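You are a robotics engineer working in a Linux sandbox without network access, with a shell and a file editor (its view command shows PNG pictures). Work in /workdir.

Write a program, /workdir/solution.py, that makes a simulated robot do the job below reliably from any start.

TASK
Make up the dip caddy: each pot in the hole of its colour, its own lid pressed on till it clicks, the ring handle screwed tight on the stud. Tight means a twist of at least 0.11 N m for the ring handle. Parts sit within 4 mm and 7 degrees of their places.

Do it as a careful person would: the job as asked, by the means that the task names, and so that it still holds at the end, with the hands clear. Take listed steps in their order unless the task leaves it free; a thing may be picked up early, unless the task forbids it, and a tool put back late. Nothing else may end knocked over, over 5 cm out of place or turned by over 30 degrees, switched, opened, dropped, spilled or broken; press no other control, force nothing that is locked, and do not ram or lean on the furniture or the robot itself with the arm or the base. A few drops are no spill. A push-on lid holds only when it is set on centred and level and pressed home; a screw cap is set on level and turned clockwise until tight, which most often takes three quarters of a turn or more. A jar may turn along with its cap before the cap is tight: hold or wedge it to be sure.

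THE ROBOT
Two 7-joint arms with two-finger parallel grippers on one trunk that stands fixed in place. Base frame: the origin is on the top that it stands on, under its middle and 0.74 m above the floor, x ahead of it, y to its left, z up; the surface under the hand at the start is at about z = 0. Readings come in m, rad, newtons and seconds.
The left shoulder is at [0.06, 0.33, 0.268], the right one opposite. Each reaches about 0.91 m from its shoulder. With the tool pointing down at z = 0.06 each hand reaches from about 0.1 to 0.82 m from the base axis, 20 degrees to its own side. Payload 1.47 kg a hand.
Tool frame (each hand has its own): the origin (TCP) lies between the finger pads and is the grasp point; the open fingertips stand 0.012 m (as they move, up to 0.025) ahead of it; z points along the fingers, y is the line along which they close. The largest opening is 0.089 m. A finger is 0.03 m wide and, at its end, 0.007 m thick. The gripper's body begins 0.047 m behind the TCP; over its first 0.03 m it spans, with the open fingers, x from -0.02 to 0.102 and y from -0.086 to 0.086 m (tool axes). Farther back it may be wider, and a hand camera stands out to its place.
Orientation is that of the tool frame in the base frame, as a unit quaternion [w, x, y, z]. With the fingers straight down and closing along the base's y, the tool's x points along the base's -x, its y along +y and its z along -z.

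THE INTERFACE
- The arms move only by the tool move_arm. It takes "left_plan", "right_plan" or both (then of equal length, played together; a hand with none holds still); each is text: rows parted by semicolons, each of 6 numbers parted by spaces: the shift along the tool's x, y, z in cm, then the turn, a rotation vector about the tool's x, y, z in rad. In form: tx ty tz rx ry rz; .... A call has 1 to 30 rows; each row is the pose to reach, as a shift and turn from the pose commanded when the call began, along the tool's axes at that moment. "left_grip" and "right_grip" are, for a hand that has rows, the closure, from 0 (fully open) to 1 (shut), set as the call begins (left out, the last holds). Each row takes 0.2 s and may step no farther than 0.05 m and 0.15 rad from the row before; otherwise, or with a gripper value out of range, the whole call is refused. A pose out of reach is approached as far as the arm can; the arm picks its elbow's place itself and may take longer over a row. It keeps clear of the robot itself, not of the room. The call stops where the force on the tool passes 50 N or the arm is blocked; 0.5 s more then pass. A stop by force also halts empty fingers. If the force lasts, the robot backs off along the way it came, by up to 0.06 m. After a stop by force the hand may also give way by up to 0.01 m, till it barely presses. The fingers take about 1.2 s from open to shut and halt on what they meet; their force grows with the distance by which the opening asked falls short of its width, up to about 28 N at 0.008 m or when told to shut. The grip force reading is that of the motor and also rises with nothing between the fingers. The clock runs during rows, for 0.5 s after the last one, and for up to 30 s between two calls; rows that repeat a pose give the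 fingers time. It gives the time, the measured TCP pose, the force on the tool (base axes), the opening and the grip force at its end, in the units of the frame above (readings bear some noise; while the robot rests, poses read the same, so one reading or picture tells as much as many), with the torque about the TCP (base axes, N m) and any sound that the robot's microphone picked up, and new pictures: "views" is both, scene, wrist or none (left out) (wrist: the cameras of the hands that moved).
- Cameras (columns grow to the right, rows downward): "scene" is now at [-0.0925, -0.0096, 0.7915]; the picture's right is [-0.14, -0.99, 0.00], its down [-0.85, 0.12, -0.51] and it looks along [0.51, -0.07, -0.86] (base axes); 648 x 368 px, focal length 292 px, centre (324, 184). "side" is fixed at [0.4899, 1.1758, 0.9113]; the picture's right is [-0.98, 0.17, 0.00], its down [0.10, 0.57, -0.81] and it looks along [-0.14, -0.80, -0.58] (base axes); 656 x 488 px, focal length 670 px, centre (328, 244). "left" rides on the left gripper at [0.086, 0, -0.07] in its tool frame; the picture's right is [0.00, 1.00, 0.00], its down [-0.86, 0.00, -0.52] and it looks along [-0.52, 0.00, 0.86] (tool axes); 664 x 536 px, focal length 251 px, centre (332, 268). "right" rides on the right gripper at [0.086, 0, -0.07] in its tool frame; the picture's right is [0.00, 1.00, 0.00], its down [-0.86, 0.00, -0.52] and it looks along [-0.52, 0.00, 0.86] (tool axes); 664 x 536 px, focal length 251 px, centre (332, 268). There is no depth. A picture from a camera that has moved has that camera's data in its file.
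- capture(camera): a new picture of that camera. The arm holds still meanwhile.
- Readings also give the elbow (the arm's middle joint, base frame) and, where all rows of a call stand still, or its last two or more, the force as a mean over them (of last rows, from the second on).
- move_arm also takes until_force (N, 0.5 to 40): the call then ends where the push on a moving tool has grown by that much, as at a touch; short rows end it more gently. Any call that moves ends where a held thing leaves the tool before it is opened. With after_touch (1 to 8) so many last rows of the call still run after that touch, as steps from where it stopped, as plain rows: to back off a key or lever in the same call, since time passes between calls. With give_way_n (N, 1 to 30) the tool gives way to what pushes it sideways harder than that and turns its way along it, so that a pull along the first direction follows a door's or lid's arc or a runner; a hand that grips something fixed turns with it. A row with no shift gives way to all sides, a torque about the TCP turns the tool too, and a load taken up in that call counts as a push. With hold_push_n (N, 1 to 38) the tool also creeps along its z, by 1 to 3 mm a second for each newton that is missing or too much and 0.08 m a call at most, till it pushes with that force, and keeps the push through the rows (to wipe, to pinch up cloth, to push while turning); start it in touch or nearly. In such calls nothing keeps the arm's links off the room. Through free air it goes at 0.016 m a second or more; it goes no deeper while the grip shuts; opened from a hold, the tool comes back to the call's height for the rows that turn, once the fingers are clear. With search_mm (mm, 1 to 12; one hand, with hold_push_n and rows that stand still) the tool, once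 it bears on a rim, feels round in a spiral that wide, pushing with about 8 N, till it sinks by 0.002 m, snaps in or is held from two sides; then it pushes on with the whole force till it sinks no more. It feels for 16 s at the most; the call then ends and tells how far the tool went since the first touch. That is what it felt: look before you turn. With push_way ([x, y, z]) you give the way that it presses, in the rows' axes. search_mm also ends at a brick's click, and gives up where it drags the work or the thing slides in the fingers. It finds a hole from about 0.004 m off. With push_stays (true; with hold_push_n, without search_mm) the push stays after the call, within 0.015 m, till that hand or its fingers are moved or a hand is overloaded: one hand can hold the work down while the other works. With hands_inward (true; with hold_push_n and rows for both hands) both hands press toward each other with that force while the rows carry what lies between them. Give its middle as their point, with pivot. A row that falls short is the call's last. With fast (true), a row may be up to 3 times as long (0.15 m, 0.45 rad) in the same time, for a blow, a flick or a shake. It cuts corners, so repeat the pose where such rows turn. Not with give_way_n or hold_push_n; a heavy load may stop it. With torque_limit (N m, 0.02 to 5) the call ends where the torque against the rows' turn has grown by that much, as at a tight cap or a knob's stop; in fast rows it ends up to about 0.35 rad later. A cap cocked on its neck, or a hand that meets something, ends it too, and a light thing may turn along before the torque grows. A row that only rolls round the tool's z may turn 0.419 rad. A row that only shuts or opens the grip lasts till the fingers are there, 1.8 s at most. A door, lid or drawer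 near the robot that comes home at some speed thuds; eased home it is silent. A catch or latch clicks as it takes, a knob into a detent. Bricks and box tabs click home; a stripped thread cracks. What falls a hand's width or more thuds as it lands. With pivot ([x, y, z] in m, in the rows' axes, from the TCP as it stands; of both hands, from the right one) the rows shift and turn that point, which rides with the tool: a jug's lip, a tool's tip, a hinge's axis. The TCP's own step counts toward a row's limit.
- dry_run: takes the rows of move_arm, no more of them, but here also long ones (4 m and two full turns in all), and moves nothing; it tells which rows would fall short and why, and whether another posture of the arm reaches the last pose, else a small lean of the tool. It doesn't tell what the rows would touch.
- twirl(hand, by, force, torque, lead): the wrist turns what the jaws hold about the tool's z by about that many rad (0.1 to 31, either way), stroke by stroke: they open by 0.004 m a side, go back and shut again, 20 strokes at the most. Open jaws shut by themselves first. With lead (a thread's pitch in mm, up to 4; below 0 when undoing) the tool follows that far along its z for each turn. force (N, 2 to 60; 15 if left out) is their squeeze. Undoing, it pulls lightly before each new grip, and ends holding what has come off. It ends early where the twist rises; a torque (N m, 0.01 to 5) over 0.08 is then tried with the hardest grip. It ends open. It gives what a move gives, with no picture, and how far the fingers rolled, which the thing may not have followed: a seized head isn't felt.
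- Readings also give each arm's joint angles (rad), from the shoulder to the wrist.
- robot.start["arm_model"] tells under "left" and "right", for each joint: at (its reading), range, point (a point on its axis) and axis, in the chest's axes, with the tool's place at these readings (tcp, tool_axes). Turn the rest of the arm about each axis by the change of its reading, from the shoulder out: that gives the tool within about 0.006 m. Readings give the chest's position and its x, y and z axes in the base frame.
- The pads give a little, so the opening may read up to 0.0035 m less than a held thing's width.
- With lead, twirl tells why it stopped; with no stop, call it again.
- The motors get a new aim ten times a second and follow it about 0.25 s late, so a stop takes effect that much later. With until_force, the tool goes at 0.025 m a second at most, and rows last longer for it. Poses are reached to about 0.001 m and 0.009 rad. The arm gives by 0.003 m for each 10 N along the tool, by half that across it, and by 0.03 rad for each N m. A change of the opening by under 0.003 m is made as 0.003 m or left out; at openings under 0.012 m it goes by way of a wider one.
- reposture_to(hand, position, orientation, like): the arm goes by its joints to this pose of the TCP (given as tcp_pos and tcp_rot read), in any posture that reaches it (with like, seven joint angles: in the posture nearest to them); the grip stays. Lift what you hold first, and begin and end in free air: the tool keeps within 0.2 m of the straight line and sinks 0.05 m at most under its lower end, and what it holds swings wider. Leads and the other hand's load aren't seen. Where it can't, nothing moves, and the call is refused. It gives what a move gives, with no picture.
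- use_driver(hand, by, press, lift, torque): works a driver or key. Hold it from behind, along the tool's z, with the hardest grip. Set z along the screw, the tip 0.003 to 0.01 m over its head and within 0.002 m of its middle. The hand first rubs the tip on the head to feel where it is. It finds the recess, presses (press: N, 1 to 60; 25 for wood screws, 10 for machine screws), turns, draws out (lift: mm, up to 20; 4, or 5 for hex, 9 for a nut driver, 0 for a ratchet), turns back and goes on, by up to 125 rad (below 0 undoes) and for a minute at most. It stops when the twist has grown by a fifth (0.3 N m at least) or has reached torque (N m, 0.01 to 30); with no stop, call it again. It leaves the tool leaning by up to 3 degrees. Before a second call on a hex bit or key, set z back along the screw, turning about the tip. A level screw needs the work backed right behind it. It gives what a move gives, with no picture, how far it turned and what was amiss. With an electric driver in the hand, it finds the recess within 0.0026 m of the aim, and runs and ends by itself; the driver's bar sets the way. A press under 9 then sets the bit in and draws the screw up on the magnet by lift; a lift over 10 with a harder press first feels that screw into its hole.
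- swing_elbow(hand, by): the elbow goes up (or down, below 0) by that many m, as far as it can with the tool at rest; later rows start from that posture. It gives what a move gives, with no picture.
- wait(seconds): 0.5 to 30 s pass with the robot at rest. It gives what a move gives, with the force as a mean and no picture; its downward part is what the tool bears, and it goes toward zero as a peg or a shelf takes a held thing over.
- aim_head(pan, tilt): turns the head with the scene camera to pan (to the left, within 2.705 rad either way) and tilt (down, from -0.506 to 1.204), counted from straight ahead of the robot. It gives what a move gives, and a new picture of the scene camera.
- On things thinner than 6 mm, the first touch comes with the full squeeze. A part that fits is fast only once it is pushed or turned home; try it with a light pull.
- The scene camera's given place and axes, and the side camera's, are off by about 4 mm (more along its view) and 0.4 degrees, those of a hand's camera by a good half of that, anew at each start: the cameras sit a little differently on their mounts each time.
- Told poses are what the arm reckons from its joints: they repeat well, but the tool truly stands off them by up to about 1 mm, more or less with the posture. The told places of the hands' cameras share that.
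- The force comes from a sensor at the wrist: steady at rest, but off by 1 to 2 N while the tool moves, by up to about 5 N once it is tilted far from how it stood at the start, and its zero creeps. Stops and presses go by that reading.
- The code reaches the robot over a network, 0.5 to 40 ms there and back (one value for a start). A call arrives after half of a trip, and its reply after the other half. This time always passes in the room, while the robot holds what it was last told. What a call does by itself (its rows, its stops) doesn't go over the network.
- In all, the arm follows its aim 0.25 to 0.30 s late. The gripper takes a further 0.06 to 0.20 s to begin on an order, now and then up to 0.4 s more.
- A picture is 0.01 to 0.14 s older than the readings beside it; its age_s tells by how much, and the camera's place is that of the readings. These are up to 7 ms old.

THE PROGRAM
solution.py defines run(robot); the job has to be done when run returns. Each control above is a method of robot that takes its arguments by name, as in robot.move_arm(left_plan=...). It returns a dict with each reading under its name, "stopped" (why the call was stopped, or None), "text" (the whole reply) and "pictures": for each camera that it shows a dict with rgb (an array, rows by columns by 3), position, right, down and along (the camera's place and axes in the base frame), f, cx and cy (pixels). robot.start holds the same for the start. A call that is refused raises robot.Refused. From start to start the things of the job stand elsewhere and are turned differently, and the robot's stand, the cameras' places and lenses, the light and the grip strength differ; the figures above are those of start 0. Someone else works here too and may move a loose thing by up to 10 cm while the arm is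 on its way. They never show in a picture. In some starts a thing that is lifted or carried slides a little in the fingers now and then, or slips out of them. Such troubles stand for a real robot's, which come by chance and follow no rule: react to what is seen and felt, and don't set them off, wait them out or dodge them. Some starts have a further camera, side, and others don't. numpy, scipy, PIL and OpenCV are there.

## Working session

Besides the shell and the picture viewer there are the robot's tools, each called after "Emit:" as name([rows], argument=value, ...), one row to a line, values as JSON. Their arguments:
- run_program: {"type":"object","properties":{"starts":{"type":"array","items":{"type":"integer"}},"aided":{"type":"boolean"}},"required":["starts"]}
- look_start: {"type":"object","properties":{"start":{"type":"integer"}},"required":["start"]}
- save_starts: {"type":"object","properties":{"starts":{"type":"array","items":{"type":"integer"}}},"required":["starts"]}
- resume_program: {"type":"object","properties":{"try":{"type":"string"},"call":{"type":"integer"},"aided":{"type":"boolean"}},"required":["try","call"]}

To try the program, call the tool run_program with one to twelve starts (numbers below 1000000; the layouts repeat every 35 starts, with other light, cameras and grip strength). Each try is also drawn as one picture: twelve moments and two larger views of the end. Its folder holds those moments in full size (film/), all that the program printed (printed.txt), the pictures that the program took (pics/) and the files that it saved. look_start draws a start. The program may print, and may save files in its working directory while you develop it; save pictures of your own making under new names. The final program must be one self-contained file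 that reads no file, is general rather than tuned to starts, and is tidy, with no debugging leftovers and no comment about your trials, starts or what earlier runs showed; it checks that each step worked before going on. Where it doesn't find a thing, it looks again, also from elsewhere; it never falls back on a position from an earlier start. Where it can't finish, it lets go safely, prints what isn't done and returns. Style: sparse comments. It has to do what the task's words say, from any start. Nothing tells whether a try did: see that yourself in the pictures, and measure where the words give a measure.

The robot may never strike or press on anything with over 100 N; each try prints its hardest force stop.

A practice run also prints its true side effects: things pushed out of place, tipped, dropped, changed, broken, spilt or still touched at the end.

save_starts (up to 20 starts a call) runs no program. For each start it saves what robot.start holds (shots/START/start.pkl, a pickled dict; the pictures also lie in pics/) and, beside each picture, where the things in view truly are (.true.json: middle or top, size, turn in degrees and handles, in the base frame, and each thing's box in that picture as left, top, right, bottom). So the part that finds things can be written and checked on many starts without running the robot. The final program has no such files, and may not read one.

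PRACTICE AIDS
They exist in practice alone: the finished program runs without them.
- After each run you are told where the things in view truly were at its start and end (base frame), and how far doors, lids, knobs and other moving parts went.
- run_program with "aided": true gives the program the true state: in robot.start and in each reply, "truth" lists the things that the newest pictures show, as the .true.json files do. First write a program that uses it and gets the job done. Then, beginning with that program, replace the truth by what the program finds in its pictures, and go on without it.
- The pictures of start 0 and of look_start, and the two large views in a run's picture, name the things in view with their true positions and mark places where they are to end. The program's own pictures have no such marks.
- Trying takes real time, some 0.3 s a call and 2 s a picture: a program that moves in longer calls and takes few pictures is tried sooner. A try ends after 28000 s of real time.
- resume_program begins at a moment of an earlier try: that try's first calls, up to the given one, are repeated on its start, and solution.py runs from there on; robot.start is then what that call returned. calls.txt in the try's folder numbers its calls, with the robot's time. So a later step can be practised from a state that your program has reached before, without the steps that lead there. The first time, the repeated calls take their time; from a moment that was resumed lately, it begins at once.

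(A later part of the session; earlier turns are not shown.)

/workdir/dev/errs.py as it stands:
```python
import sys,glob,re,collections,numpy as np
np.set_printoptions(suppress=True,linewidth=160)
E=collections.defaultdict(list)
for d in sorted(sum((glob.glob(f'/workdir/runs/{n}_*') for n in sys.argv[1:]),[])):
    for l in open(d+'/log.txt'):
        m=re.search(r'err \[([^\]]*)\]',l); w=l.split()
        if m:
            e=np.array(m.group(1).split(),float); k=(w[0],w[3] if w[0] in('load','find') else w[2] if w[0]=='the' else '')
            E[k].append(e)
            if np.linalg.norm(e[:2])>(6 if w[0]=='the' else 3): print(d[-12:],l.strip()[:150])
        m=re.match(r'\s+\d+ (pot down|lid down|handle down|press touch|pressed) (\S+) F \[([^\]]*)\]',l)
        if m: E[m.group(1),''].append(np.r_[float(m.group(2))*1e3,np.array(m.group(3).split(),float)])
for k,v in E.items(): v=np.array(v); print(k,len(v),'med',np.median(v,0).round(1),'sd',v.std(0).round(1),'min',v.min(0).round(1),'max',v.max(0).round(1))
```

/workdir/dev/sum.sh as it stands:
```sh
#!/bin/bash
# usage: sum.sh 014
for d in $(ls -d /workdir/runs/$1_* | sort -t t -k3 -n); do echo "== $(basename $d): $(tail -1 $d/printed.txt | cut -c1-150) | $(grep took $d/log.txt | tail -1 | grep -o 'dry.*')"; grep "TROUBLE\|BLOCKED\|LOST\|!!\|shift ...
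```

Emit:
run_program(starts=[136,137,138,139,140,141,142,143,144,145,146,147], aided=true)

```text
start 136: the program ran to its end; ended at 668 s after 687 calls; force stops 0; side effects: none; picture: runs/036_start136/film.png
truly, at the start (base frame, m): black dip caddy middle [0.227, 0.02, 0.019], turned 175.0 degrees; garlic dip pot middle [0.445, 0.379, 0.02], turned 70.0 degrees; hot dip pot middle [0.274, 0.222, 0.02], turned 20.0 degrees; herb dip pot middle [0.403, 0.235, 0.02], turned 174.0 degrees; almond dip pot middle [0.352, 0.449, 0.02], turned 75.0 degrees; gravy dip pot middle [0.298, 0.303, 0.02], turned 95.0 degrees; mustard dip pot middle [0.079, 0.214, 0.02], turned 70.0 degrees; white dip lid middle [0.423, 0.15, 0.005], turned -69.0 degrees; red dip lid middle [0.287, -0.275, 0.005], turned 66.0 degrees; green dip lid middle [0.113, -0.136, 0.005], turned -15.0 degrees; orange dip lid middle [0.025, -0.114, 0.005], turned 26.0 degrees; brown dip lid middle [0.398, -0.141, 0.005], turned -133.0 degrees; yellow dip lid middle [0.21, -0.161, 0.005], turned 169.0 degrees; ring handle middle [0.372, -0.323, 0.01], turned 176.0 degrees; leaflet middle [0.584, 0.027, 0.133], turned -91.0 degrees
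truly, at the end (base frame, m): black dip caddy middle [0.227, 0.02, 0.019], turned 175.0 degrees; herb dip pot middle [0.142, -0.018, 0.026], turned 134.0 degrees; mustard dip pot middle [0.152, 0.072, 0.026], turned 70.0 degrees; white dip lid middle [0.303, -0.031, 0.044], turned -69.0 degrees; red dip lid middle [0.223, -0.025, 0.044], turned 106.0 degrees; green dip lid middle [0.142, -0.018, 0.044], turned 5.0 degrees; orange dip lid middle [0.311, 0.057, 0.044], turned 106.0 degrees; brown dip lid middle [0.231, 0.065, 0.044], turned -133.0 degrees; yellow dip lid middle [0.152, 0.072, 0.044], turned -171.0 degrees; ring handle middle [0.227, 0.02, 0.088], turned -5.0 degrees
The caddy is made up.

start 137: the program ran to its end; ended at 653 s after 403 calls; force stops 0; side effects: none; picture: runs/036_start137/film.png
truly, at the start (base frame, m): black dip caddy middle [0.312, -0.224, 0.019], turned -89.0 degrees; garlic dip pot middle [0.097, -0.052, 0.02], turned -114.0 degrees; hot dip pot middle [0.261, 0.147, 0.02], turned -159.0 degrees; herb dip pot middle [0.354, 0.004, 0.02], turned 168.0 degrees; almond dip pot middle [0.423, 0.185, 0.02], turned 60.0 degrees; gravy dip pot middle [0.386, 0.078, 0.02], turned 9.0 degrees; mustard dip pot middle [0.113, -0.192, 0.02], turned -56.0 degrees; white dip lid middle [0.278, -0.423, 0.005], turned -41.0 degrees; red dip lid middle [0.31, -0.786, 0.005], turned -133.0 degrees; green dip lid middle [0.447, -0.463, 0.005], turned -100.0 degrees; orange dip lid middle [0.498, -0.643, 0.005], turned 75.0 degrees; brown dip lid middle [0.314, -0.553, 0.005], turned 21.0 degrees; yellow dip lid middle [0.091, -0.628, 0.005], turned 104.0 degrees; ring handle middle [0.298, -0.637, 0.01],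 turned 157.0 degrees; leaflet middle [0.582, -0.184, 0.133], turned -91.0 degrees
truly, at the end (base frame, m): black dip caddy middle [0.313, -0.224, 0.019], turned -89.0 degrees; garlic dip pot middle [0.356, -0.145, 0.026], turned -94.0 degrees; hot dip pot middle [0.357, -0.224, 0.026], turned 161.0 degrees; almond dip pot middle [0.268, -0.145, 0.026], turned 21.0 degrees; gravy dip pot middle [0.267, -0.224, 0.026], turned -11.0 degrees; mustard dip pot middle [0.269, -0.305, 0.026], turned -115.0 degrees; white dip lid middle [0.356, -0.145, 0.044], turned 18.0 degrees; red dip lid middle [0.357, -0.224, 0.044], turned -33.0 degrees; green dip lid middle [0.357, -0.303, 0.044], turned -79.0 degrees; orange dip lid middle [0.268, -0.145, 0.044], turned 155.0 degrees; brown dip lid middle [0.267, -0.224, 0.044], turned 140.0 degrees; yellow dip lid middle [0.269, -0.305, 0.044], turned -156.0 degrees; ring handle middle [0.313, -0.224, 0.088], turned -90.0 degrees
The caddy is made up.

start 138: the program ran to its end; ended at 629 s after 611 calls; force stops 0; side effects: none; picture: runs/036_start138/film.png
truly, at the start (base frame, m): black dip caddy middle [0.29, -0.25, 0.019], turned -90.0 degrees; garlic dip pot middle [0.286, -0.025, 0.02], turned 87.0 degrees; hot dip pot middle [0.353, 0.075, 0.02], turned 143.0 degrees; herb dip pot middle [0.448, 0.069, 0.02], turned -59.0 degrees; almond dip pot middle [0.132, -0.104, 0.02], turned 71.0 degrees; gravy dip pot middle [0.132, 0.055, 0.02], turned -149.0 degrees; mustard dip pot middle [0.214, 0.006, 0.02], turned -88.0 degrees; white dip lid middle [0.345, -0.503, 0.005], turned 13.0 degrees; red dip lid middle [0.231, -0.462, 0.005], turned -159.0 degrees; green dip lid middle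 [0.367, -0.614, 0.005], turned -137.0 degrees; orange dip lid middle [0.348, -0.423, 0.005], turned 1.0 degrees; brown dip lid middle [0.56, -0.582, 0.005], turned 45.0 degrees; yellow dip lid middle [0.149, -0.568, 0.005], turned -139.0 degrees; ring handle middle [0.438, -0.479, 0.01], turned 177.0 degrees; leaflet middle [0.596, -0.251, 0.133], turned -88.0 degrees
truly, at the end (base frame, m): black dip caddy middle [0.29, -0.25, 0.019], turned -90.0 degrees; garlic dip pot middle [0.334, -0.171, 0.026], turned 87.0 degrees; hot dip pot middle [0.336, -0.251, 0.026], turned 103.0 degrees; herb dip pot middle [0.333, -0.33, 0.026], turned -98.0 degrees; almond dip pot middle [0.246, -0.172, 0.026], turned 31.0 degrees; gravy dip pot middle [0.244, -0.251, 0.026], turned 152.0 degrees; mustard dip pot middle [0.247, -0.329, 0.026], turned -168.0 degrees; white dip lid middle [0.334, -0.171, 0.044], turned 73.0 degrees; red dip lid middle [0.336, -0.251, 0.044], turned -99.0 degrees; green dip lid middle [0.333, -0.33, 0.044], turned -97.0 degrees; orange dip lid middle [0.246, -0.172, 0.044], turned 102.0 degrees; brown dip lid middle [0.244, -0.251, 0.044], turned 105.0 degrees; yellow dip lid middle [0.247, -0.329, 0.044], turned -59.0 degrees; ring handle middle [0.29, -0.25, 0.088], turned -90.0 degrees
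The caddy is made up.

start 139: the program ran to its end; ended at 626 s after 411 calls; force stops 0; side effects: none; picture: runs/036_start139/film.png
truly, at the start (base frame, m): black dip caddy middle [0.271, 0.043, 0.019], turned 38.0 degrees; garlic dip pot middle [0.267, 0.36, 0.02], turned -118.0 degrees; hot dip pot middle [0.516, 0.391, 0.02], turned 141.0 degrees; herb dip pot middle [0.356, 0.347, 0.02], turned 14.0 degrees; almond dip pot middle [0.42, 0.479, 0.02], turned 93.0 degrees; gravy dip pot middle [0.198, 0.27, 0.02], turned 37.0 degrees; mustard dip pot middle [0.432, 0.24, 0.02], turned -8.0 degrees; white dip lid middle [0.367, -0.154, 0.005], turned -87.0 degrees; red dip lid middle [0.292, -0.358, 0.005], turned -152.0 degrees; green dip lid middle [0.165, -0.176, 0.005], turned -110.0 degrees; orange dip lid middle [0.404, -0.26, 0.005], turned -35.0 degrees; brown dip lid middle [0.268, -0.21, 0.005], turned 40.0 degrees; yellow dip lid middle [0.064, -0.228, 0.005], turned 61.0 degrees; ring handle middle [0.406, -0.395, 0.01], turned 140.0 degrees; leaflet middle [0.588, 0.058, 0.133], turned -86.0 degrees
truly, at the end (base frame, m): black dip caddy middle [0.272, 0.043, 0.019], turned 38.0 degrees; garlic dip pot middle [0.181, 0.027, 0.026], turned 162.0 degrees; hot dip pot middle [0.244, 0.077, 0.026], turned 81.0 degrees; herb dip pot middle [0.308, 0.127, 0.026], turned -26.0 degrees; almond dip pot middle [0.236, -0.042, 0.026], turned -7.0 degrees; gravy dip pot middle [0.3, 0.008, 0.026], turned 17.0 degrees; mustard dip pot middle [0.36, 0.056, 0.026], turned -11.0 degrees; white dip lid middle [0.181, 0.027, 0.044], turned -87.0 degrees; red dip lid middle [0.244, 0.077, 0.044], turned -52.0 degrees; green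 dip lid middle [0.308, 0.127, 0.044], turned -110.0 degrees; orange dip lid middle [0.236, -0.042, 0.044], turned 25.0 degrees; brown dip lid middle [0.3, 0.008, 0.044], turned 60.0 degrees; yellow dip lid middle [0.36, 0.056, 0.044], turned 41.0 degrees; ring handle middle [0.272, 0.043, 0.088], turned 37.0 degrees
The caddy is made up.

start 140: the program ran to its end; ended at 619 s after 426 calls; force stops 0; side effects: none; picture: runs/036_start140/film.png
truly, at the start (base frame, m): black dip caddy middle [0.29, -0.05, 0.019], turned -90.0 degrees; garlic dip pot middle [0.493, 0.364, 0.02], turned -133.0 degrees; hot dip pot middle [0.246, 0.131, 0.02], turned -5.0 degrees; herb dip pot middle [0.416, 0.229, 0.02], turned 37.0 degrees; almond dip pot middle [0.419, 0.155, 0.02], turned -90.0 degrees; gravy dip pot middle [0.322, 0.138, 0.02], turned -97.0 degrees; mustard dip pot middle [0.436, -0.002, 0.02], turned -149.0 degrees; white dip lid middle [0.417, -0.314, 0.005], turned 17.0 degrees; red dip lid middle [0.564, -0.33, 0.005], turned 120.0 degrees; green dip lid middle [0.241, -0.273, 0.005], turned 9.0 degrees; orange dip lid middle [0.21, -0.441, 0.005], turned 49.0 degrees; brown dip lid middle [0.452, -0.45, 0.005], turned 14.0 degrees; yellow dip lid middle [0.434, -0.137, 0.005], turned -4.0 degrees; ring handle middle [0.323, -0.28, 0.01], turned 3.0 degrees; leaflet middle [0.591, -0.021, 0.133], turned -93.0 degrees
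truly, at the end (base frame, m): black dip caddy middle [0.29, -0.05, 0.019], turned -90.0 degrees; garlic dip pot middle [0.335, 0.029, 0.026], turned -174.0 degrees; hot dip pot middle [0.336, -0.049, 0.026], turned -6.0 degrees; herb dip pot middle [0.336, -0.131, 0.026], turned 17.0 degrees; almond dip pot middle [0.246, 0.03, 0.026], turned -110.0 degrees; gravy dip pot middle [0.246, -0.05, 0.026], turned -117.0 degrees; mustard dip pot middle [0.247, -0.13, 0.026], turned -169.0 degrees; white dip lid middle [0.335, 0.029, 0.044], turned 77.0 degrees; red dip lid middle [0.336, -0.049, 0.044], turned 160.0 degrees; green dip lid middle [0.336, -0.131, 0.044], turned 29.0 degrees; orange dip lid middle [0.246, 0.03, 0.044], turned 150.0 degrees; brown dip lid middle [0.246, -0.05, 0.044], turned 73.0 degrees; yellow dip lid middle [0.247, -0.13, 0.044], turned -104.0 degrees; ring handle middle [0.29, -0.05, 0.088], turned -90.0 degrees
The caddy is made up.

start 141: the program ran to its end; ended at 653 s after 418 calls; force stops 0; side effects: none; picture: runs/036_start141/film.png
truly, at the start (base frame, m): black dip caddy middle [0.351, -0.124, 0.019], turned 93.0 degrees; garlic dip pot middle [0.296, 0.17, 0.02], turned 9.0 degrees; hot dip pot middle [0.319, 0.08, 0.02], turned -108.0 degrees; herb dip pot middle [0.454, 0.282, 0.02], turned 64.0 degrees; almond dip pot middle [0.174, 0.281, 0.02], turned -70.0 degrees; gravy dip pot middle [0.176, 0.156, 0.02], turned -133.0 degrees; mustard dip pot middle [0.398, 0.191, 0.02], turned -125.0 degrees; white dip lid middle [0.409, -0.401, 0.005], turned 126.0 degrees; red dip lid middle [0.202, -0.328, 0.005], turned -58.0 degrees; green dip lid middle [0.141, 0.031, 0.005], turned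 147.0 degrees; orange dip lid middle [0.465, -0.559, 0.005], turned 179.0 degrees; brown dip lid middle [0.152, -0.142, 0.005], turned -44.0 degrees; yellow dip lid middle [0.611, -0.311, 0.005], turned -31.0 degrees; ring handle middle [0.322, -0.501, 0.01], turned 177.0 degrees; leaflet middle [0.58, -0.002, 0.133], turned -95.0 degrees
truly, at the end (base frame, m): black dip caddy middle [0.351, -0.124, 0.019], turned 93.0 degrees; garlic dip pot middle [0.312, -0.206, 0.026], turned -31.0 degrees; hot dip pot middle [0.306, -0.127, 0.026], turned -108.0 degrees; herb dip pot middle [0.303, -0.045, 0.026], turned 4.0 degrees; almond dip pot middle [0.4, -0.2, 0.026], turned -68.0 degrees; gravy dip pot middle [0.396, -0.121, 0.026], turned -174.0 degrees; mustard dip pot middle [0.39, -0.042, 0.026], turned -165.0 degrees; white dip lid middle [0.312, -0.206, 0.044], turned 165.0 degrees; red dip lid middle [0.306, -0.127, 0.044], turned 2.0 degrees; green dip lid middle [0.303, -0.045, 0.044], turned 147.0 degrees; orange dip lid middle [0.4, -0.2, 0.044], turned -141.0 degrees; brown dip lid middle [0.396, -0.121, 0.044], turned -64.0 degrees; yellow dip lid middle [0.39, -0.042, 0.044], turned 89.0 degrees; ring handle middle [0.351, -0.124, 0.088], turned -87.0 degrees
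The caddy is made up.

start 142: the program ran to its end; ended at 707 s after 458 calls; force stops 0; side effects: none; picture: runs/036_start142/film.png
truly, at the start (base frame, m): black dip caddy middle [0.305, -0.252, 0.019], turned -92.0 degrees; garlic dip pot middle [0.384, 0.001, 0.02], turned -104.0 degrees; hot dip pot middle [0.14, -0.135, 0.02], turned -43.0 degrees; herb dip pot middle [0.265, 0.169, 0.02], turned -75.0 degrees; almond dip pot middle [0.263, -0.023, 0.02], turned 139.0 degrees; gravy dip pot middle [0.41, 0.124, 0.02], turned 86.0 degrees; mustard dip pot middle [0.121, -0.038, 0.02], turned 92.0 degrees; white dip lid middle [0.453, -0.459, 0.005], turned -158.0 degrees; red dip lid middle [0.132, -0.23, 0.005], turned 57.0 degrees; green dip lid middle [0.304, -0.662, 0.005], turned -152.0 degrees; orange dip lid middle [0.482, -0.629, 0.005], turned -49.0 degrees; brown dip lid middle [0.388, -0.558, 0.005], turned -165.0 degrees; yellow dip lid middle [0.313, -0.467, 0.005], turned -58.0 degrees; ring handle middle [0.111, -0.521, 0.01], turned -99.0 degrees; leaflet middle [0.554, -0.189, 0.133], turned -93.0 degrees
truly, at the end (base frame, m): black dip caddy middle [0.305, -0.252, 0.019], turned -92.0 degrees; garlic dip pot middle [0.352, -0.175, 0.026], turned -124.0 degrees; hot dip pot middle [0.35, -0.254, 0.026], turned -103.0 degrees; herb dip pot middle [0.346, -0.333, 0.026], turned -154.0 degrees; almond dip pot middle [0.264, -0.172, 0.026], turned 119.0 degrees; gravy dip pot middle [0.26, -0.25, 0.026], turned 67.0 degrees; mustard dip pot middle [0.259, -0.331, 0.026], turned 91.0 degrees; white dip lid middle [0.352, -0.175, 0.044], turned -38.0 degrees; red dip lid middle [0.35, -0.254, 0.044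], turned 17.0 degrees; green dip lid middle [0.346, -0.333, 0.044], turned -92.0 degrees; orange dip lid middle [0.264, -0.172, 0.044], turned 31.0 degrees; brown dip lid middle [0.26, -0.25, 0.044], turned -105.0 degrees; yellow dip lid middle [0.259, -0.331, 0.044], turned -34.0 degrees; ring handle middle [0.305, -0.252, 0.088], turned 88.0 degrees
The caddy is made up.

start 143: the program ran to its end; ended at 689 s after 439 calls; force stops 0; side effects: none; picture: runs/036_start143/film.png
truly, at the start (base frame, m): black dip caddy middle [0.207, -0.091, 0.019], turned 96.0 degrees; garlic dip pot middle [0.138, 0.183, 0.02], turned -63.0 degrees; hot dip pot middle [0.314, 0.097, 0.02], turned 158.0 degrees; herb dip pot middle [0.452, 0.155, 0.02], turned -120.0 degrees; almond dip pot middle [0.231, 0.101, 0.02], turned -89.0 degrees; gravy dip pot middle [0.021, -0.091, 0.02], turned -164.0 degrees; mustard dip pot middle [0.315, 0.245, 0.02], turned 36.0 degrees; white dip lid middle [0.022, -0.198, 0.005], turned -70.0 degrees; red dip lid middle [0.483, -0.462, 0.005], turned -100.0 degrees; green dip lid middle [0.188, -0.345, 0.005], turned -99.0 degrees; brown dip lid middle [-0.074, -0.287, 0.005], turned -104.0 degrees; yellow dip lid middle [0.203, -0.538, 0.005], turned 54.0 degrees; ring handle middle [0.269, -0.442, 0.01], turned -96.0 degrees; leaflet middle [0.474, -0.178, 0.133], turned -85.0 degrees
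truly, at the end (base frame, m): black dip caddy middle [0.208, -0.091, 0.019], turned 96.0 degrees; garlic dip pot middle [0.174, -0.175, 0.026], turned -3.0 degrees; hot dip pot middle [0.163, -0.095, 0.026], turned 98.0 degrees; herb dip pot middle [0.155, -0.016, 0.026], turned -160.0 degrees; almond dip pot middle [0.26, -0.166, 0.026], turned -108.0 degrees; gravy dip pot middle [0.252, -0.087, 0.026], turned -124.0 degrees; mustard dip pot middle [0.242, -0.009, 0.026], turned -4.0 degrees; white dip lid middle [0.174, -0.175, 0.044], turned -110.0 degrees; red dip lid middle [0.163, -0.095, 0.044], turned 0.0 degrees; green dip lid middle [0.155, -0.016, 0.044], turned -39.0 degrees; orange dip lid middle [0.26, -0.166, 0.044], turned 61.0 degrees; brown dip lid middle [0.252, -0.087, 0.044], turned 76.0 degrees; yellow dip lid middle [0.242, -0.009, 0.044], turned 175.0 degrees; ring handle middle [0.208, -0.091, 0.088], turned -85.0 degrees
The caddy is made up.

start 144: the program ran to its end; ended at 627 s after 407 calls; force stops 0; side effects: none; picture: runs/036_start144/film.png
truly, at the start (base frame, m): black dip caddy middle [0.28, -0.051, 0.019], turned -176.0 degrees; garlic dip pot middle [0.283, 0.199, 0.02], turned -161.0 degrees; hot dip pot middle [0.401, 0.206, 0.02], turned 146.0 degrees; herb dip pot middle [0.413, 0.286, 0.02], turned -163.0 degrees; almond dip pot middle [0.312, 0.3, 0.02], turned -45.0 degrees; gravy dip pot middle [0.034, 0.191, 0.02], turned -17.0 degrees; mustard dip pot middle [0.496, 0.253, 0.02], turned 40.0 degrees; white dip lid middle [0.563, -0.307, 0.005], turned -173.0 degrees; red dip lid middle [0.432, -0.509, 0.005], turned -46.0 degrees; green dip lid middle [0.182, -0.229, 0.005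], turned 56.0 degrees; orange dip lid middle [0.268, -0.438, 0.005], turned 36.0 degrees; brown dip lid middle [0.267, -0.245, 0.005], turned -4.0 degrees; yellow dip lid middle [0.033, -0.219, 0.005], turned 24.0 degrees; ring handle middle [0.348, -0.352, 0.01], turned 92.0 degrees; leaflet middle [0.597, -0.03, 0.133], turned -93.0 degrees
truly, at the end (base frame, m): black dip caddy middle [0.28, -0.051, 0.019], turned -176.0 degrees; garlic dip pot middle [0.363, -0.092, 0.026], turned 179.0 degrees; hot dip pot middle [0.283, -0.096, 0.026], turned 126.0 degrees; herb dip pot middle [0.203, -0.1, 0.026], turned 137.0 degrees; almond dip pot middle [0.356, -0.003, 0.026], turned -85.0 degrees; gravy dip pot middle [0.277, -0.007, 0.026], turned 23.0 degrees; mustard dip pot middle [0.198, -0.014, 0.026], turned -20.0 degrees; white dip lid middle [0.363, -0.092, 0.044], turned -74.0 degrees; red dip lid middle [0.283, -0.096, 0.044], turned 34.0 degrees; green dip lid middle [0.203, -0.1, 0.044], turned 56.0 degrees; orange dip lid middle [0.356, -0.003, 0.044], turned 115.0 degrees; brown dip lid middle [0.277, -0.007, 0.044], turned 35.0 degrees; yellow dip lid middle [0.198, -0.014, 0.044], turned -36.0 degrees; ring handle middle [0.28, -0.051, 0.088], turned 4.0 degrees
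The caddy is made up.

start 145: the program ran to its end; ended at 712 s after 475 calls; force stops 0; side effects: none; picture: runs/036_start145/film.png
truly, at the start (base frame, m): black dip caddy middle [0.236, 0.059, 0.019], turned -178.0 degrees; garlic dip pot middle [0.137, 0.219, 0.02], turned 42.0 degrees; hot dip pot middle [0.268, 0.229, 0.02], turned 66.0 degrees; herb dip pot middle [0.392, 0.381, 0.02], turned 52.0 degrees; almond dip pot middle [0.543, 0.296, 0.02], turned 146.0 degrees; gravy dip pot middle [0.408, 0.274, 0.02], turned -120.0 degrees; mustard dip pot middle [0.37, 0.198, 0.02], turned -95.0 degrees; white dip lid middle [0.416, -0.101, 0.005], turned 176.0 degrees; red dip lid middle [0.299, -0.232, 0.005], turned -117.0 degrees; green dip lid middle [0.221, -0.124, 0.005], turned 6.0 degrees; orange dip lid middle [0.556, -0.357, 0.005], turned -140.0 degrees; brown dip lid middle [0.325, -0.125, 0.005], turned -27.0 degrees; yellow dip lid middle [0.188, -0.271, 0.005], turned 152.0 degrees; ring handle middle [0.448, -0.268, 0.01], turned -128.0 degrees; leaflet middle [0.569, 0.004, 0.133], turned -90.0 degrees
truly, at the end (base frame, m): black dip caddy middle [0.236, 0.059, 0.019], turned -178.0 degrees; herb dip pot middle [0.16, 0.014, 0.026], turned -31.0 degrees; mustard dip pot middle [0.156, 0.1, 0.026], turned -115.0 degrees; white dip lid middle [0.316, 0.018, 0.044], turned -64.0 degrees; red dip lid middle [0.239, 0.014, 0.044], turned -77.0 degrees; green dip lid middle [0.16, 0.014, 0.044], turned 6.0 degrees; orange dip lid middle [0.315, 0.106, 0.044], turned -84.0 degrees; brown dip lid middle [0.236, 0.104, 0.044], turned -28.0 degrees; yellow dip lid middle [0.156, 0.1, 0.044], turned 171.0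 degrees; ring handle middle [0.236, 0.059, 0.088], turned 3.0 degrees
The caddy is made up.

start 146: the program ran to its end; ended at 621 s after 425 calls; force stops 0; side effects: none; picture: runs/036_start146/film.png
truly, at the start (base frame, m): black dip caddy middle [0.246, -0.151, 0.019], turned 179.0 degrees; garlic dip pot middle [0.544, 0.081, 0.02], turned 101.0 degrees; hot dip pot middle [0.214, -0.007, 0.02], turned 98.0 degrees; herb dip pot middle [0.231, 0.099, 0.02], turned -105.0 degrees; almond dip pot middle [0.101, 0.032, 0.02], turned 145.0 degrees; gravy dip pot middle [0.383, 0.064, 0.02], turned 10.0 degrees; mustard dip pot middle [0.461, 0.206, 0.02], turned -155.0 degrees; white dip lid middle [0.344, -0.321, 0.005], turned 139.0 degrees; red dip lid middle [0.329, -0.422, 0.005], turned 31.0 degrees; green dip lid middle [0.226, -0.322, 0.005], turned 14.0 degrees; orange dip lid middle [0.495, -0.517, 0.005], turned -47.0 degrees; brown dip lid middle [0.133, -0.436, 0.005], turned -34.0 degrees; yellow dip lid middle [0.335, -0.549, 0.005], turned 64.0 degrees; ring handle middle [0.46, -0.657, 0.01], turned 41.0 degrees; leaflet middle [0.603, -0.211, 0.133], turned -90.0 degrees
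truly, at the end (base frame, m): black dip caddy middle [0.246, -0.15, 0.019], turned 179.0 degrees; garlic dip pot middle [0.326, -0.196, 0.026], turned -20.0 degrees; hot dip pot middle [0.246, -0.195, 0.026], turned 98.0 degrees; herb dip pot middle [0.167, -0.192, 0.026], turned -125.0 degrees; almond dip pot middle [0.327, -0.107, 0.026], turned 86.0 degrees; gravy dip pot middle [0.249, -0.105, 0.026], turned -11.0 degrees; mustard dip pot middle [0.167, -0.106, 0.026], turned 145.0 degrees; white dip lid middle [0.326, -0.196, 0.044], turned 159.0 degrees; red dip lid middle [0.246, -0.195, 0.044], turned 92.0 degrees; green dip lid middle [0.167, -0.192, 0.044], turned 54.0 degrees; orange dip lid middle [0.327, -0.107, 0.044], turned 12.0 degrees; brown dip lid middle [0.249, -0.105, 0.044], turned 65.0 degrees; yellow dip lid middle [0.167, -0.106, 0.044], turned 164.0 degrees; ring handle middle [0.246, -0.15, 0.088], turned -1.0 degrees
The caddy is made up.

start 147: the program ran to its end; ended at 710 s after 521 calls; force stops 0; side effects: none; picture: runs/036_start147/film.png
truly, at the start (base frame, m): black dip caddy middle [0.177, 0.009, 0.019], turned -98.0 degrees; garlic dip pot middle [0.431, 0.39, 0.02], turned -179.0 degrees; hot dip pot middle [0.094, 0.214, 0.02], turned 91.0 degrees; herb dip pot middle [0.191, 0.387, 0.02], turned 14.0 degrees; almond dip pot middle [0.295, 0.334, 0.02], turned -10.0 degrees; gravy dip pot middle [0.344, 0.109, 0.02], turned 10.0 degrees; mustard dip pot middle [0.423, 0.252, 0.02], turned -45.0 degrees; white dip lid middle [0.353, -0.178, 0.005], turned 108.0 degrees; red dip lid middle [0.326, -0.47, 0.005], turned 54.0 degrees; green dip lid middle [0.037, -0.204, 0.005], turned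 -32.0 degrees; orange dip lid middle [0.178, -0.249, 0.005], turned 15.0 degrees; brown dip lid middle [0.396, -0.022, 0.005], turned 162.0 degrees; yellow dip lid middle [0.401, -0.258, 0.005], turned 94.0 degrees; ring handle middle [0.6, -0.239, 0.01], turned 63.0 degrees; leaflet middle [0.591, 0.054, 0.133], turned -87.0 degrees
truly, at the end (base frame, m): black dip caddy middle [0.177, 0.009, 0.019], turned -98.0 degrees; garlic dip pot middle [0.232, 0.083, 0.026], turned 124.0 degrees; almond dip pot middle [0.145, 0.094, 0.026], turned -30.0 degrees; white dip lid middle [0.232, 0.083, 0.044], turned 108.0 degrees; red dip lid middle [0.221, 0.002, 0.044], turned 108.0 degrees; green dip lid middle [0.209, -0.077, 0.044], turned -71.0 degrees; orange dip lid middle [0.145, 0.094, 0.044], turned 36.0 degrees; brown dip lid middle [0.132, 0.015, 0.044], turned 142.0 degrees; yellow dip lid middle [0.123, -0.063, 0.044], turned 174.0 degrees; ring handle middle [0.177, 0.009, 0.088], turned -99.0 degrees
The caddy is made up.
```

```bash
cd /workdir; dev/sum.sh 036; for d in runs/036_*; do echo "$(basename $d): $(grep 'handle felt\|handle down' $d/log.txt | awk '{print $3,$4}' | tr '\n' ' ') | $(grep 'load the ring' $d/log.txt | tail -1 | sed 's/.*err//')"; done; python3 dev/errs.py 036 | tail -20
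```

```text
== 036_start136: The caddy is made up. | dry 342 real 785
   BLOCKED 376 the left hand did not get there: it fell short goal r 0.45 b -95 z 0.08 tw 5 p 0
== 036_start137: The caddy is made up. | dry 68 real 707
== 036_start138: The caddy is made up. | dry 285 real 789
TROUBLE 231 s: the yellow pot is not where it was
== 036_start139: The caddy is made up. | dry 68 real 690
TROUBLE 221 s: the yellow pot is not where it was
== 036_start140: The caddy is made up. | dry 91 real 686
== 036_start141: The caddy is made up. | dry 85 real 722
== 036_start142: The caddy is made up. | dry 98 real 756
   !! 485.1 move_arm None stopped in row 3 (right hand): the held thing left the tool; the commanded pose is now the measured one
   LOST the ring handle [ 0.124 -0.523  0.087] 0.0
TROUBLE 485 s: the ring handle slipped out of the fingers
== 036_start143: The caddy is made up. | dry 90 real 787
== 036_start144: The caddy is made up. | dry 72 real 687
== 036_start145: The caddy is made up. | dry 117 real 781
   !! 281.3 move_arm None stopped in row 1 (left hand): the held thing left the tool; the commanded pose is now the measured one
   !! 325.1 move_arm None stopped in row 1 (right hand): the held thing left the tool; the commanded pose is now the measured one
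TROUBLE 425 s: the fingers did not shut on the orange lid
TROUBLE 428 s: the orange lid is not where it was
== 036_start146: The caddy is made up. | dry 94 real 691
== 036_start147: The caddy is made up. | dry 155 real 806
TROUBLE 153 s: the left hand did not get down: it fell short
TROUBLE 188 s: no way to carry the orange pot to its place
TROUBLE 512 s: the fingers did not get round the ring handle
036_start136: felt 0.0004 down -0.0008  |  [-0.8 -0.  -0.3] tilt 0
036_start137: felt 0.0007 down -0.0008  |  [1.  1.1 0.2] tilt 0
036_start138: felt 0.0007 down -0.0010  |  [-0.7 -0.5 -0.4] tilt 0
036_start139: felt 0.0006 down -0.0008  |  [-0.6  0.  -0.3] tilt 1
036_start140: felt 0.0009 down -0.0012  |  [-1.   0.7 -0.4] tilt 0
036_start141: felt 0.0008 down -0.0010  |  [-0.9  1.1  0.2] tilt 0
036_start142: felt -0.0000 down 0.0073 down -0.0013  |  [-0.  -1.3 -0.9] tilt 1
036_start143: felt 0.0005 down -0.0013  |  [-1.3 -1.4  0.1] tilt 1
036_start144: felt 0.0007 down -0.0009  |  [1.7 0.1 0.4] tilt 0
036_start145: felt 0.0011 down -0.0011  |  [0.3 1.4 0.1] tilt 1
036_start146: felt 0.0008 down -0.0011  |  [ 0.5 -0.  -0.6] tilt 0
036_start147: felt 0.0003 down -0.0011  |  [-0.7  0.7 -0.9] tilt 0
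036_start139 load the ring handle moved [-1.  -0.8  1.7] err [-3.5 -2.8 -1.2] tilt 0
036_start141 load the ring handle moved [-0.1 -0.4  1.4] err [-3.1  1.2 -1.4] tilt 1
036_start142 load the ring handle moved [-0.2 -0.3  1.1] err [-3.   0.3 -1.9] tilt 0
036_start143 load the ring handle moved [ 0.1 -0.   1.3] err [-3.3  1.7 -1.4] tilt 0
036_start147 load the ring handle moved [-0.6  0.2  3. ] err [-3.1 -3.5 -1.8] tilt 0
('the', 'pot') 84 med [-0.2  0.5  0. ] sd [0.8 0.8 0. ] min [-2.3 -2.7 -0. ] max [ 2.7  2.9 -0. ]
('the', 'lid') 83 med [0. 0. 0.] sd [0.9 0.9 0. ] min [-2.3 -2.7 -0. ] max [ 2.5  2.1 -0. ]
('the', 'handle') 14 med [0. 0. 0.] sd [1.  0.9 0. ] min [-1.4 -1.9  0. ] max [2.  1.6 0. ]
('find', 'pot') 148 med [0.  0.1 0. ] sd [0.5 0.6 0. ] min [-1.5 -1.2  0. ] max [1.3 1.5 0. ]
('load', 'pot') 73 med [-0.1  0.2 -0.2] sd [0.5 0.6 0.5] min [-1.2 -2.3 -1.1] max [1.4 1.8 2.7]
('caddy', '') 300 med [0.  0.2] sd [0.4 0.5] min [-1.5 -0.7] max [1.1 1.9]
('pot down', '') 72 med [-0.3  0.   0.1  0.1] sd [0.6 0.2 0.3 0.3] min [-1.  -0.5 -0.7 -0.7] max [3.2 0.6 0.7 0.9]
('find', 'lid') 146 med [0.  0.1 0. ] sd [0.6 0.6 0. ] min [-1.8 -1.2  0. ] max [1.6 1.8 0. ]
('load', 'lid') 72 med [0.  0.2 0.4] sd [0.7 0.5 0.5] min [-1.9 -1.2 -1.7] max [1.1 1.1 1.5]
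('lid down', '') 72 med [ 0.2 -0.1  0.   0.7] sd [0.6 0.3 0.3 0.4] min [-3.6 -0.8 -0.8 -0.3] max [1.  0.7 1.1 1.8]
('press touch', '') 72 med [-0.1 -0.1  0.   0.8] sd [0.3 0.2 0.2 0.3] min [-0.5 -0.6 -0.5  0.2] max [1.  0.5 0.8 1.5]
('pressed', '') 72 med [-1.9 -2.8 -2.8 20.2] sd [0.4 1.5 2.5 4.3] min [-4.  -5.9 -7.6 10.9] max [-0.6  1.3  5.7 27.4]
('find', 'handle') 28 med [-0.2 -0.   0. ] sd [0.7 0.9 0. ] min [-1.6 -1.5 -0. ] max [ 1.5  1.8 -0. ]
('load', 'handle') 38 med [-0.8  0.1 -0.4] sd [1.3 1.3 0.8] min [-3.5 -3.5 -2.5] max [1.7 4.4 0.5]
('handle down', '') 13 med [-1.   0.2  0.5  0.1] sd [2.2 0.9 0.7 1.3] min [-1.3 -2.8 -0.3 -3. ] max [7.3 1.  2.2 1. ]
```

```bash
cd /workdir && grep -n -B7 -A5 "TROUBLE" runs/036_start147/log.txt | cut -c1-190; grep -n -B4 -A6 "TROUBLE 425" runs/036_start145/log.txt | cut -c1-190; awk '$1>=140 && $1<=156' runs/036_start147/moves.txt | cut -c1-260
```

```text
24-133 took the red pot left r 0.12 twist -1 pitch -24 w 0.0472 dry 23 real 219
25-   load the red pot moved [ 0.1  0.3 -0. ] err [-0.1 -0.3  0.3] tilt 0
26-   caddy [-0.5  0.1  0.3] err [-0.9 -0.2]
27-   141 pot down -0.0000 F [-0.2  0.7 -0.1] M [-0.09 -0.05  0.02]
28-   caddy [-0.5  0.  -0.2] err [-0.9 -0.3]
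29-   find the red pot True [0.2206 0.0026 0.006 ] moved [-0.6  0.3 -0. ] err [-0.4  0.6 -0. ] tilt 0
30-   find the green pot True [ 0.191   0.3866 -0.    ] moved [ 0.8 -1.3 -0. ] err [ 0.  -0.4 -0. ] tilt 0
31:TROUBLE 153 s: the left hand did not get down: it fell short
32-   find the green pot True [ 0.1917  0.3862 -0.    ] moved [ 0.7 -0.4 -0. ] err [ 0.7 -0.8 -0. ] tilt 0
33-164 took the green pot left r 0.14 twist -39 pitch -24 w 0.0472 dry 28 real 258
34-   load the green pot moved [-1.3  0.1  1. ] err [-0.4  0.3 -0.2] tilt 0
35-   caddy [-0.3  0.5 -0.2] err [-0.7  0.2]
36-   174 pot down -0.0001 F [ 0.1  0.6 -0.3] M [-0.07 -0.01  0.02]
37-   caddy [-0.4  0.9  0.1] err [-0.8  0.6]
38-   find the green pot True [ 0.2086 -0.076   0.006 ] moved [-0.3 -0.5 -0. ] err [-0.4  1.  -0. ] tilt 0
39-   find the orange pot True [ 0.2955  0.3344 -0.    ] moved [ 0.  -0.4 -0. ] err [ 0.5  0.4 -0. ] tilt 0
40-188 took the orange pot left r 0.24 twist -1 pitch 0 w 0.0468 dry 31 real 291
41:TROUBLE 188 s: no way to carry the orange pot to its place
42-   load the orange pot moved [-0.7 -0.5  0.6] err [-0.2  0.6 -0.3] tilt 0
43-   find the orange pot True [0.301 0.19  0.   ] moved [0.7 0.4 0. ] err [0. 0. 0.] tilt 0
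44-227 took the orange pot right r 0.57 twist -5 pitch 0 w 0.0472 dry 111 real 355
45-   load the orange pot moved [0.2 0.7 0.5] err [ 0.1  0.3 -0.3] tilt 0
46-   caddy [ 0.2  0.2 -1.6] err [-0.2 -0.1]
--
112-   caddy [-0.1  0.4 -1.9] err [-0.4  0.1]
113-   491 lid down -0.0003 F [ 0.3 -0.2  0.8] M [0.02 0.05 0.  ]
114-   caddy [ 0.2  0.2 -1.8] err [-0.2 -0.1]
115-   find the yellow lid True [ 0.1228 -0.0617  0.041 ] moved [ 0.  -0.1  0. ] err [-0.2  0.3  0. ] tilt 0
116-   499 press touch 0.0003 F [0.2 0.  0.7] M [0.02 0.04 0.  ]
117-   502 pressed -0.0019 F [-0.6 -5.3 21.1] M [-0.16  0.05  0.  ]
118-   find the ring handle True [ 0.5439 -0.2093  0.0158] moved [-0.8  0.6 -0. ] err [-0.4  1.3  0. ] tilt 97
119:TROUBLE 512 s: the fingers did not get round the ring handle
120-   find the ring handle True [ 0.5445 -0.209   0.0158] moved [0.6 0.4 0. ] err [0.2 1.6 0. ] tilt 97
121-528 took the ring handle right r 0.53 twist 143 pitch 12 w 0.008 dry 148 real 741
122-   load the ring handle moved [-0.5 -0.3 -0.3] err [ 0.3 -0.4  0.2] tilt 97
123-   find the ring handle True [ 0.3703 -0.2235  0.0158] moved [ 0.1 -0.6 -0. ] err [ 0.  -0.9  0. ] tilt 97
124-554 took the ring handle right r 0.32 twist -89 pitch 48 w 0.008 dry 151 real 773
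99-      the yellow lid [ 0.1888 -0.271  -0.    ] err [ 0.8  0.  -0. ] tilt 0
100-      the ring handle [ 0.4988 -0.3051  0.0158] err [1.5 1.4 0. ] tilt 97
101-      holes {'yellow': (0.044, 0.08), 'brown': (0.044, 0.0), 'orange': (0.044, -0.08), 'green': (-0.044, 0.08), 'red': (-0.044, 0.0), 'white': (-0.044, -0.08)} mounts {'left': [-0.6, 0.5
102-   find the orange lid True [ 0.5572 -0.3567  0.    ] moved [-0.8 -0.4  0. ] err [1.2 0.3 0. ] tilt 0
103:TROUBLE 425 s: the fingers did not shut on the orange lid
104-   find the orange lid True [ 0.4921 -0.4027 -0.    ] moved [-65.1 -46.   -0. ] err [ 1.1  0.3 -0. ] tilt 0
105-TROUBLE 428 s: the orange lid is not where it was
106-   find the orange lid True [ 0.4921 -0.4023  0.    ] moved [0.1 0.3 0. ] err [1.1 0.7 0. ] tilt 0
107-440 took the orange lid right r 0.44 twist -5 pitch 0 w 0.0552 dry 93 real 604
108-   load the orange lid moved [ 0.3  0.1 -0.8] err [0.6 1.  1. ] tilt 0
109-   caddy [-0.4 -0.3  1.6] err [0.5 0.9]
141.4 left rows 25 tcp [0.2204, 0.0036, 0.0551] q [2.068, 0.476, -1.019, 2.217, 0.459, 1.157, -0.237] elbow [0.024, 0.169, 0.5162] F [-0.2, 0.7, -0.1] w 0.0472 stopped in row 23 (left hand): the force on the tool changed by as much as was asked; the commanded 
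142.3 left rows 1 tcp [0.2204, 0.0036, 0.0551] q [2.068, 0.476, -1.019, 2.217, 0.459, 1.157, -0.237] elbow [0.024, 0.169, 0.5162] F [-0.3, 0.5, 0.3] w 0.06 
143.2 left rows 2 tcp [0.2199, 0.0041, 0.1055] q [2.154, 0.328, -1.117, 2.197, 0.321, 1.248, -0.138] elbow [0.035, 0.2069, 0.5379] F [-0.4, 0.5, 0.3] w 0.06 
145.8 left rows 1 tcp [0.2199, 0.0041, 0.1052] q [2.152, 0.332, -1.115, 2.196, 0.323, 1.25, -0.14] elbow [0.035, 0.206, 0.5379] F [-0.3, 0.3, -0.1] w 0.0632 
149.2 left rows 13 tcp [0.1882, 0.3858, 0.1067] q [2.278, 1.079, -2.625, 3.079, 0.436, 1.339, -0.286] elbow [-0.074, 0.133, 0.4469] F [-0.2, 0.1, 0.2] w 0.0632 
153.4 left rows 20 tcp [0.1881, 0.3857, 0.0576] q [2.278, 0.911, -2.477, 3.159, 0.592, 1.098, -0.312] elbow [-0.0491, 0.152, 0.48] F [-0.1, 0.5, 0.2] w 0.0632 
154.4 left rows 2 tcp [0.1888, 0.3855, 0.1003] q [2.255, 1.087, -2.566, 3.089, 0.489, 1.328, -0.307] elbow [-0.0691, 0.127, 0.4429] F [-0.2, 0.3, 0.1] w 0.0632 
```

```bash
cd /workdir && ls start0 start0/pics; cat start0/pics/000_scene.true.json 2>/dev/null | head -c 1500; ls shots/136/pics; head -c 1500 shots/136/pics/*scene.true.json
```

```text
start0:
pics

start0/pics:
000_left.json
000_left.png
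000_right.json
000_right.png
000_scene.json
000_scene.png
000_side.json
000_side.png
000_left.json
000_left.png
000_left.true.json
000_right.json
000_right.png
000_right.true.json
000_scene.json
000_scene.png
000_scene.true.json
{"time_s": 0.0, "things": [{"name": "black dip caddy", "centre": [0.227, 0.02, 0.019], "size": [0.256, 0.184, 0.037], "yaw": 175.0, "tilt": 0, "foot_top_z": [0.0, 0.037], "box": [288, 141, 355, 222]}, {"name": "garlic dip pot", "centre": [0.445, 0.379, 0.02], "size": [0.049, 0.049, 0.04], "yaw": 70.0, "tilt": 0, "foot_top_z": [0.0, 0.04], "box": [218, 110, 234, 127]}, {"name": "hot dip pot", "centre": [0.274, 0.222, 0.02], "size": [0.049, 0.049, 0.04], "yaw": 20.0, "tilt": 0, "foot_top_z": [0.0, 0.04], "box": [255, 154, 271, 171]}, {"name": "herb dip pot", "centre": [0.403, 0.235, 0.02], "size": [0.049, 0.049, 0.04], "yaw": 174.0, "tilt": 0, "foot_top_z": [0.0, 0.04], "box": [257, 121, 272, 138]}, {"name": "almond dip pot", "centre": [0.352, 0.449, 0.02], "size": [0.049, 0.049, 0.04], "yaw": 75.0, "tilt": 0, "foot_top_z": [0.0, 0.04], "box": [192, 131, 210, 148]}, {"name": "gravy dip pot", "centre": [0.298, 0.303, 0.02], "size": [0.049, 0.049, 0.04], "yaw": 95.0, "tilt": 0, "foot_top_z": [0.0, 0.04], "box": [232, 147, 248, 163]}, {"name": "mustard dip pot", "centre": [0.079, 0.214, 0.02], "size": [0.049, 0.049, 0.04], "yaw": 70.0, "tilt": 0, "foot_top_z": [0.0, 0.04], "box": [248, 211, 266, 228]}, {"name": "white dip lid", "centre": [0.423, 0.15, 0.005], "size": [0.056, 0.056, 0.01], "yaw": -69.0, "tilt": 0, "foot_top_z": [0.0, 0.01], "box": [282, 122, 298, 136]}, {"name": "red dip lid", "centre": [0.287, -0.275, 0.005], "size": [0.056, 0.056, 0.01], "yaw": 66.0, "tilt": 0, "
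```

View /workdir/start0/pics/000_side.png

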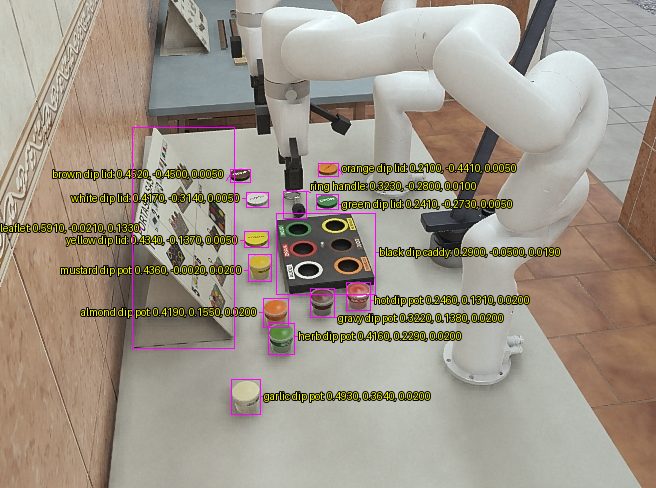

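```bash
cd /workdir && for f in $(grep -l "LOST" runs/0*/log.txt); do echo "$f"; grep -B6 "LOST" $f | grep "took\|LOST\|!!" | cut -c1-130; done; ls -d runs/0[1-3]*_start* | wc -l; grep -h TROUBLE runs/02[5-9]_*/log.txt runs/03*/log.txt | sed 's/TROUBLE [0-9]* s: //; s/the [a-z]* \(pot\|lid\|handle\)/\1/' | sort | uniq -c | sort -rn
```

```text
runs/014_start30/log.txt
420 took the brown lid right r 0.10 twist -6 pitch -24 w 0.0556 dry 163 real 442
   !! 450.4 move_arm None stopped in row 3 (right hand): the held thing left the tool; the commanded pose is now the measured one
   LOST the yellow lid [ 0.275 -0.4    0.086] 0.0481
runs/015_start7/log.txt
   !! 245.2 move_arm None stopped in row 3 (left hand): the held thing left the tool; the commanded pose is now the measured one
   LOST the white lid [ 0.352 -0.178  0.083] 0.048
runs/026_start25/log.txt
   !! 111.1 move_arm None stopped in row 3 (left hand): the held thing left the tool; the commanded pose is now the measured one
   LOST the white pot [0.371 0.194 0.105] 0.0431
runs/028_start109/log.txt
183 took the orange pot left r 0.25 twist 7 pitch 0 w 0.0477 dry 29 real 223
   !! 184.9 move_arm None stopped in row 8 (left hand): the held thing left the tool; the commanded pose is now the measured one
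   LOST the orange pot [0.375 0.112 0.102] 0.0443
runs/032_start123/log.txt
   !! 159.0 move_arm None stopped in row 3 (left hand): the held thing left the tool; the commanded pose is now the measured one
   LOST the green pot [0.484 0.394 0.104] 0.0444
runs/034_start126/log.txt
241 took the yellow pot left r 0.20 twist 1 pitch 0 w 0.0471 dry 35 real 329
   !! 243.3 move_arm None stopped in row 10 (left hand): the held thing left the tool; the commanded pose is now the measured one
   LOST the yellow pot [0.328 0.267 0.119] 0.0448
runs/034_start134/log.txt
389 took the green lid right r 0.14 twist 5 pitch -24 w 0.0552 dry 65 real 512
   !! 390.2 move_arm None stopped in row 4 (right hand): the held thing left the tool; the commanded pose is now the measured one
   LOST the green lid [ 0.259 -0.28   0.095] 0.048
runs/036_start142/log.txt
   !! 485.1 move_arm None stopped in row 3 (right hand): the held thing left the tool; the commanded pose is now the measured one
   LOST the ring handle [ 0.124 -0.523  0.087] 0.0
104
     15 pot is not where it was
      9 lid is not where it was
      5 the fingers did not shut on pot
      5 handle is nowhere to be seen
      4 the fingers did not shut on lid
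      4 pot slipped out of the fingers
      4 pot is not below the hand
      4 handle is not where it was
      4 aim_head was refused: no such method
      2 the right hand did not get down: it fell short
      2 the fingers did not get round pot
      2 the caddy is not where it was
      2 pot does not sit in its hole
      2 lid does not go into its place
      2 handle is not below the hand
      1 the left hand did not get down: it fell short
      1 the left camera's views of the caddy do not agree
      1 the fingers did not shut on handle
      1 the fingers did not get round lid
      1 the fingers did not get round handle
      1 test fault
      1 pot does not go into its place
      1 no way to carry pot to its place
      1 lid slipped out of the fingers
      1 handle slipped out of the fingers
```

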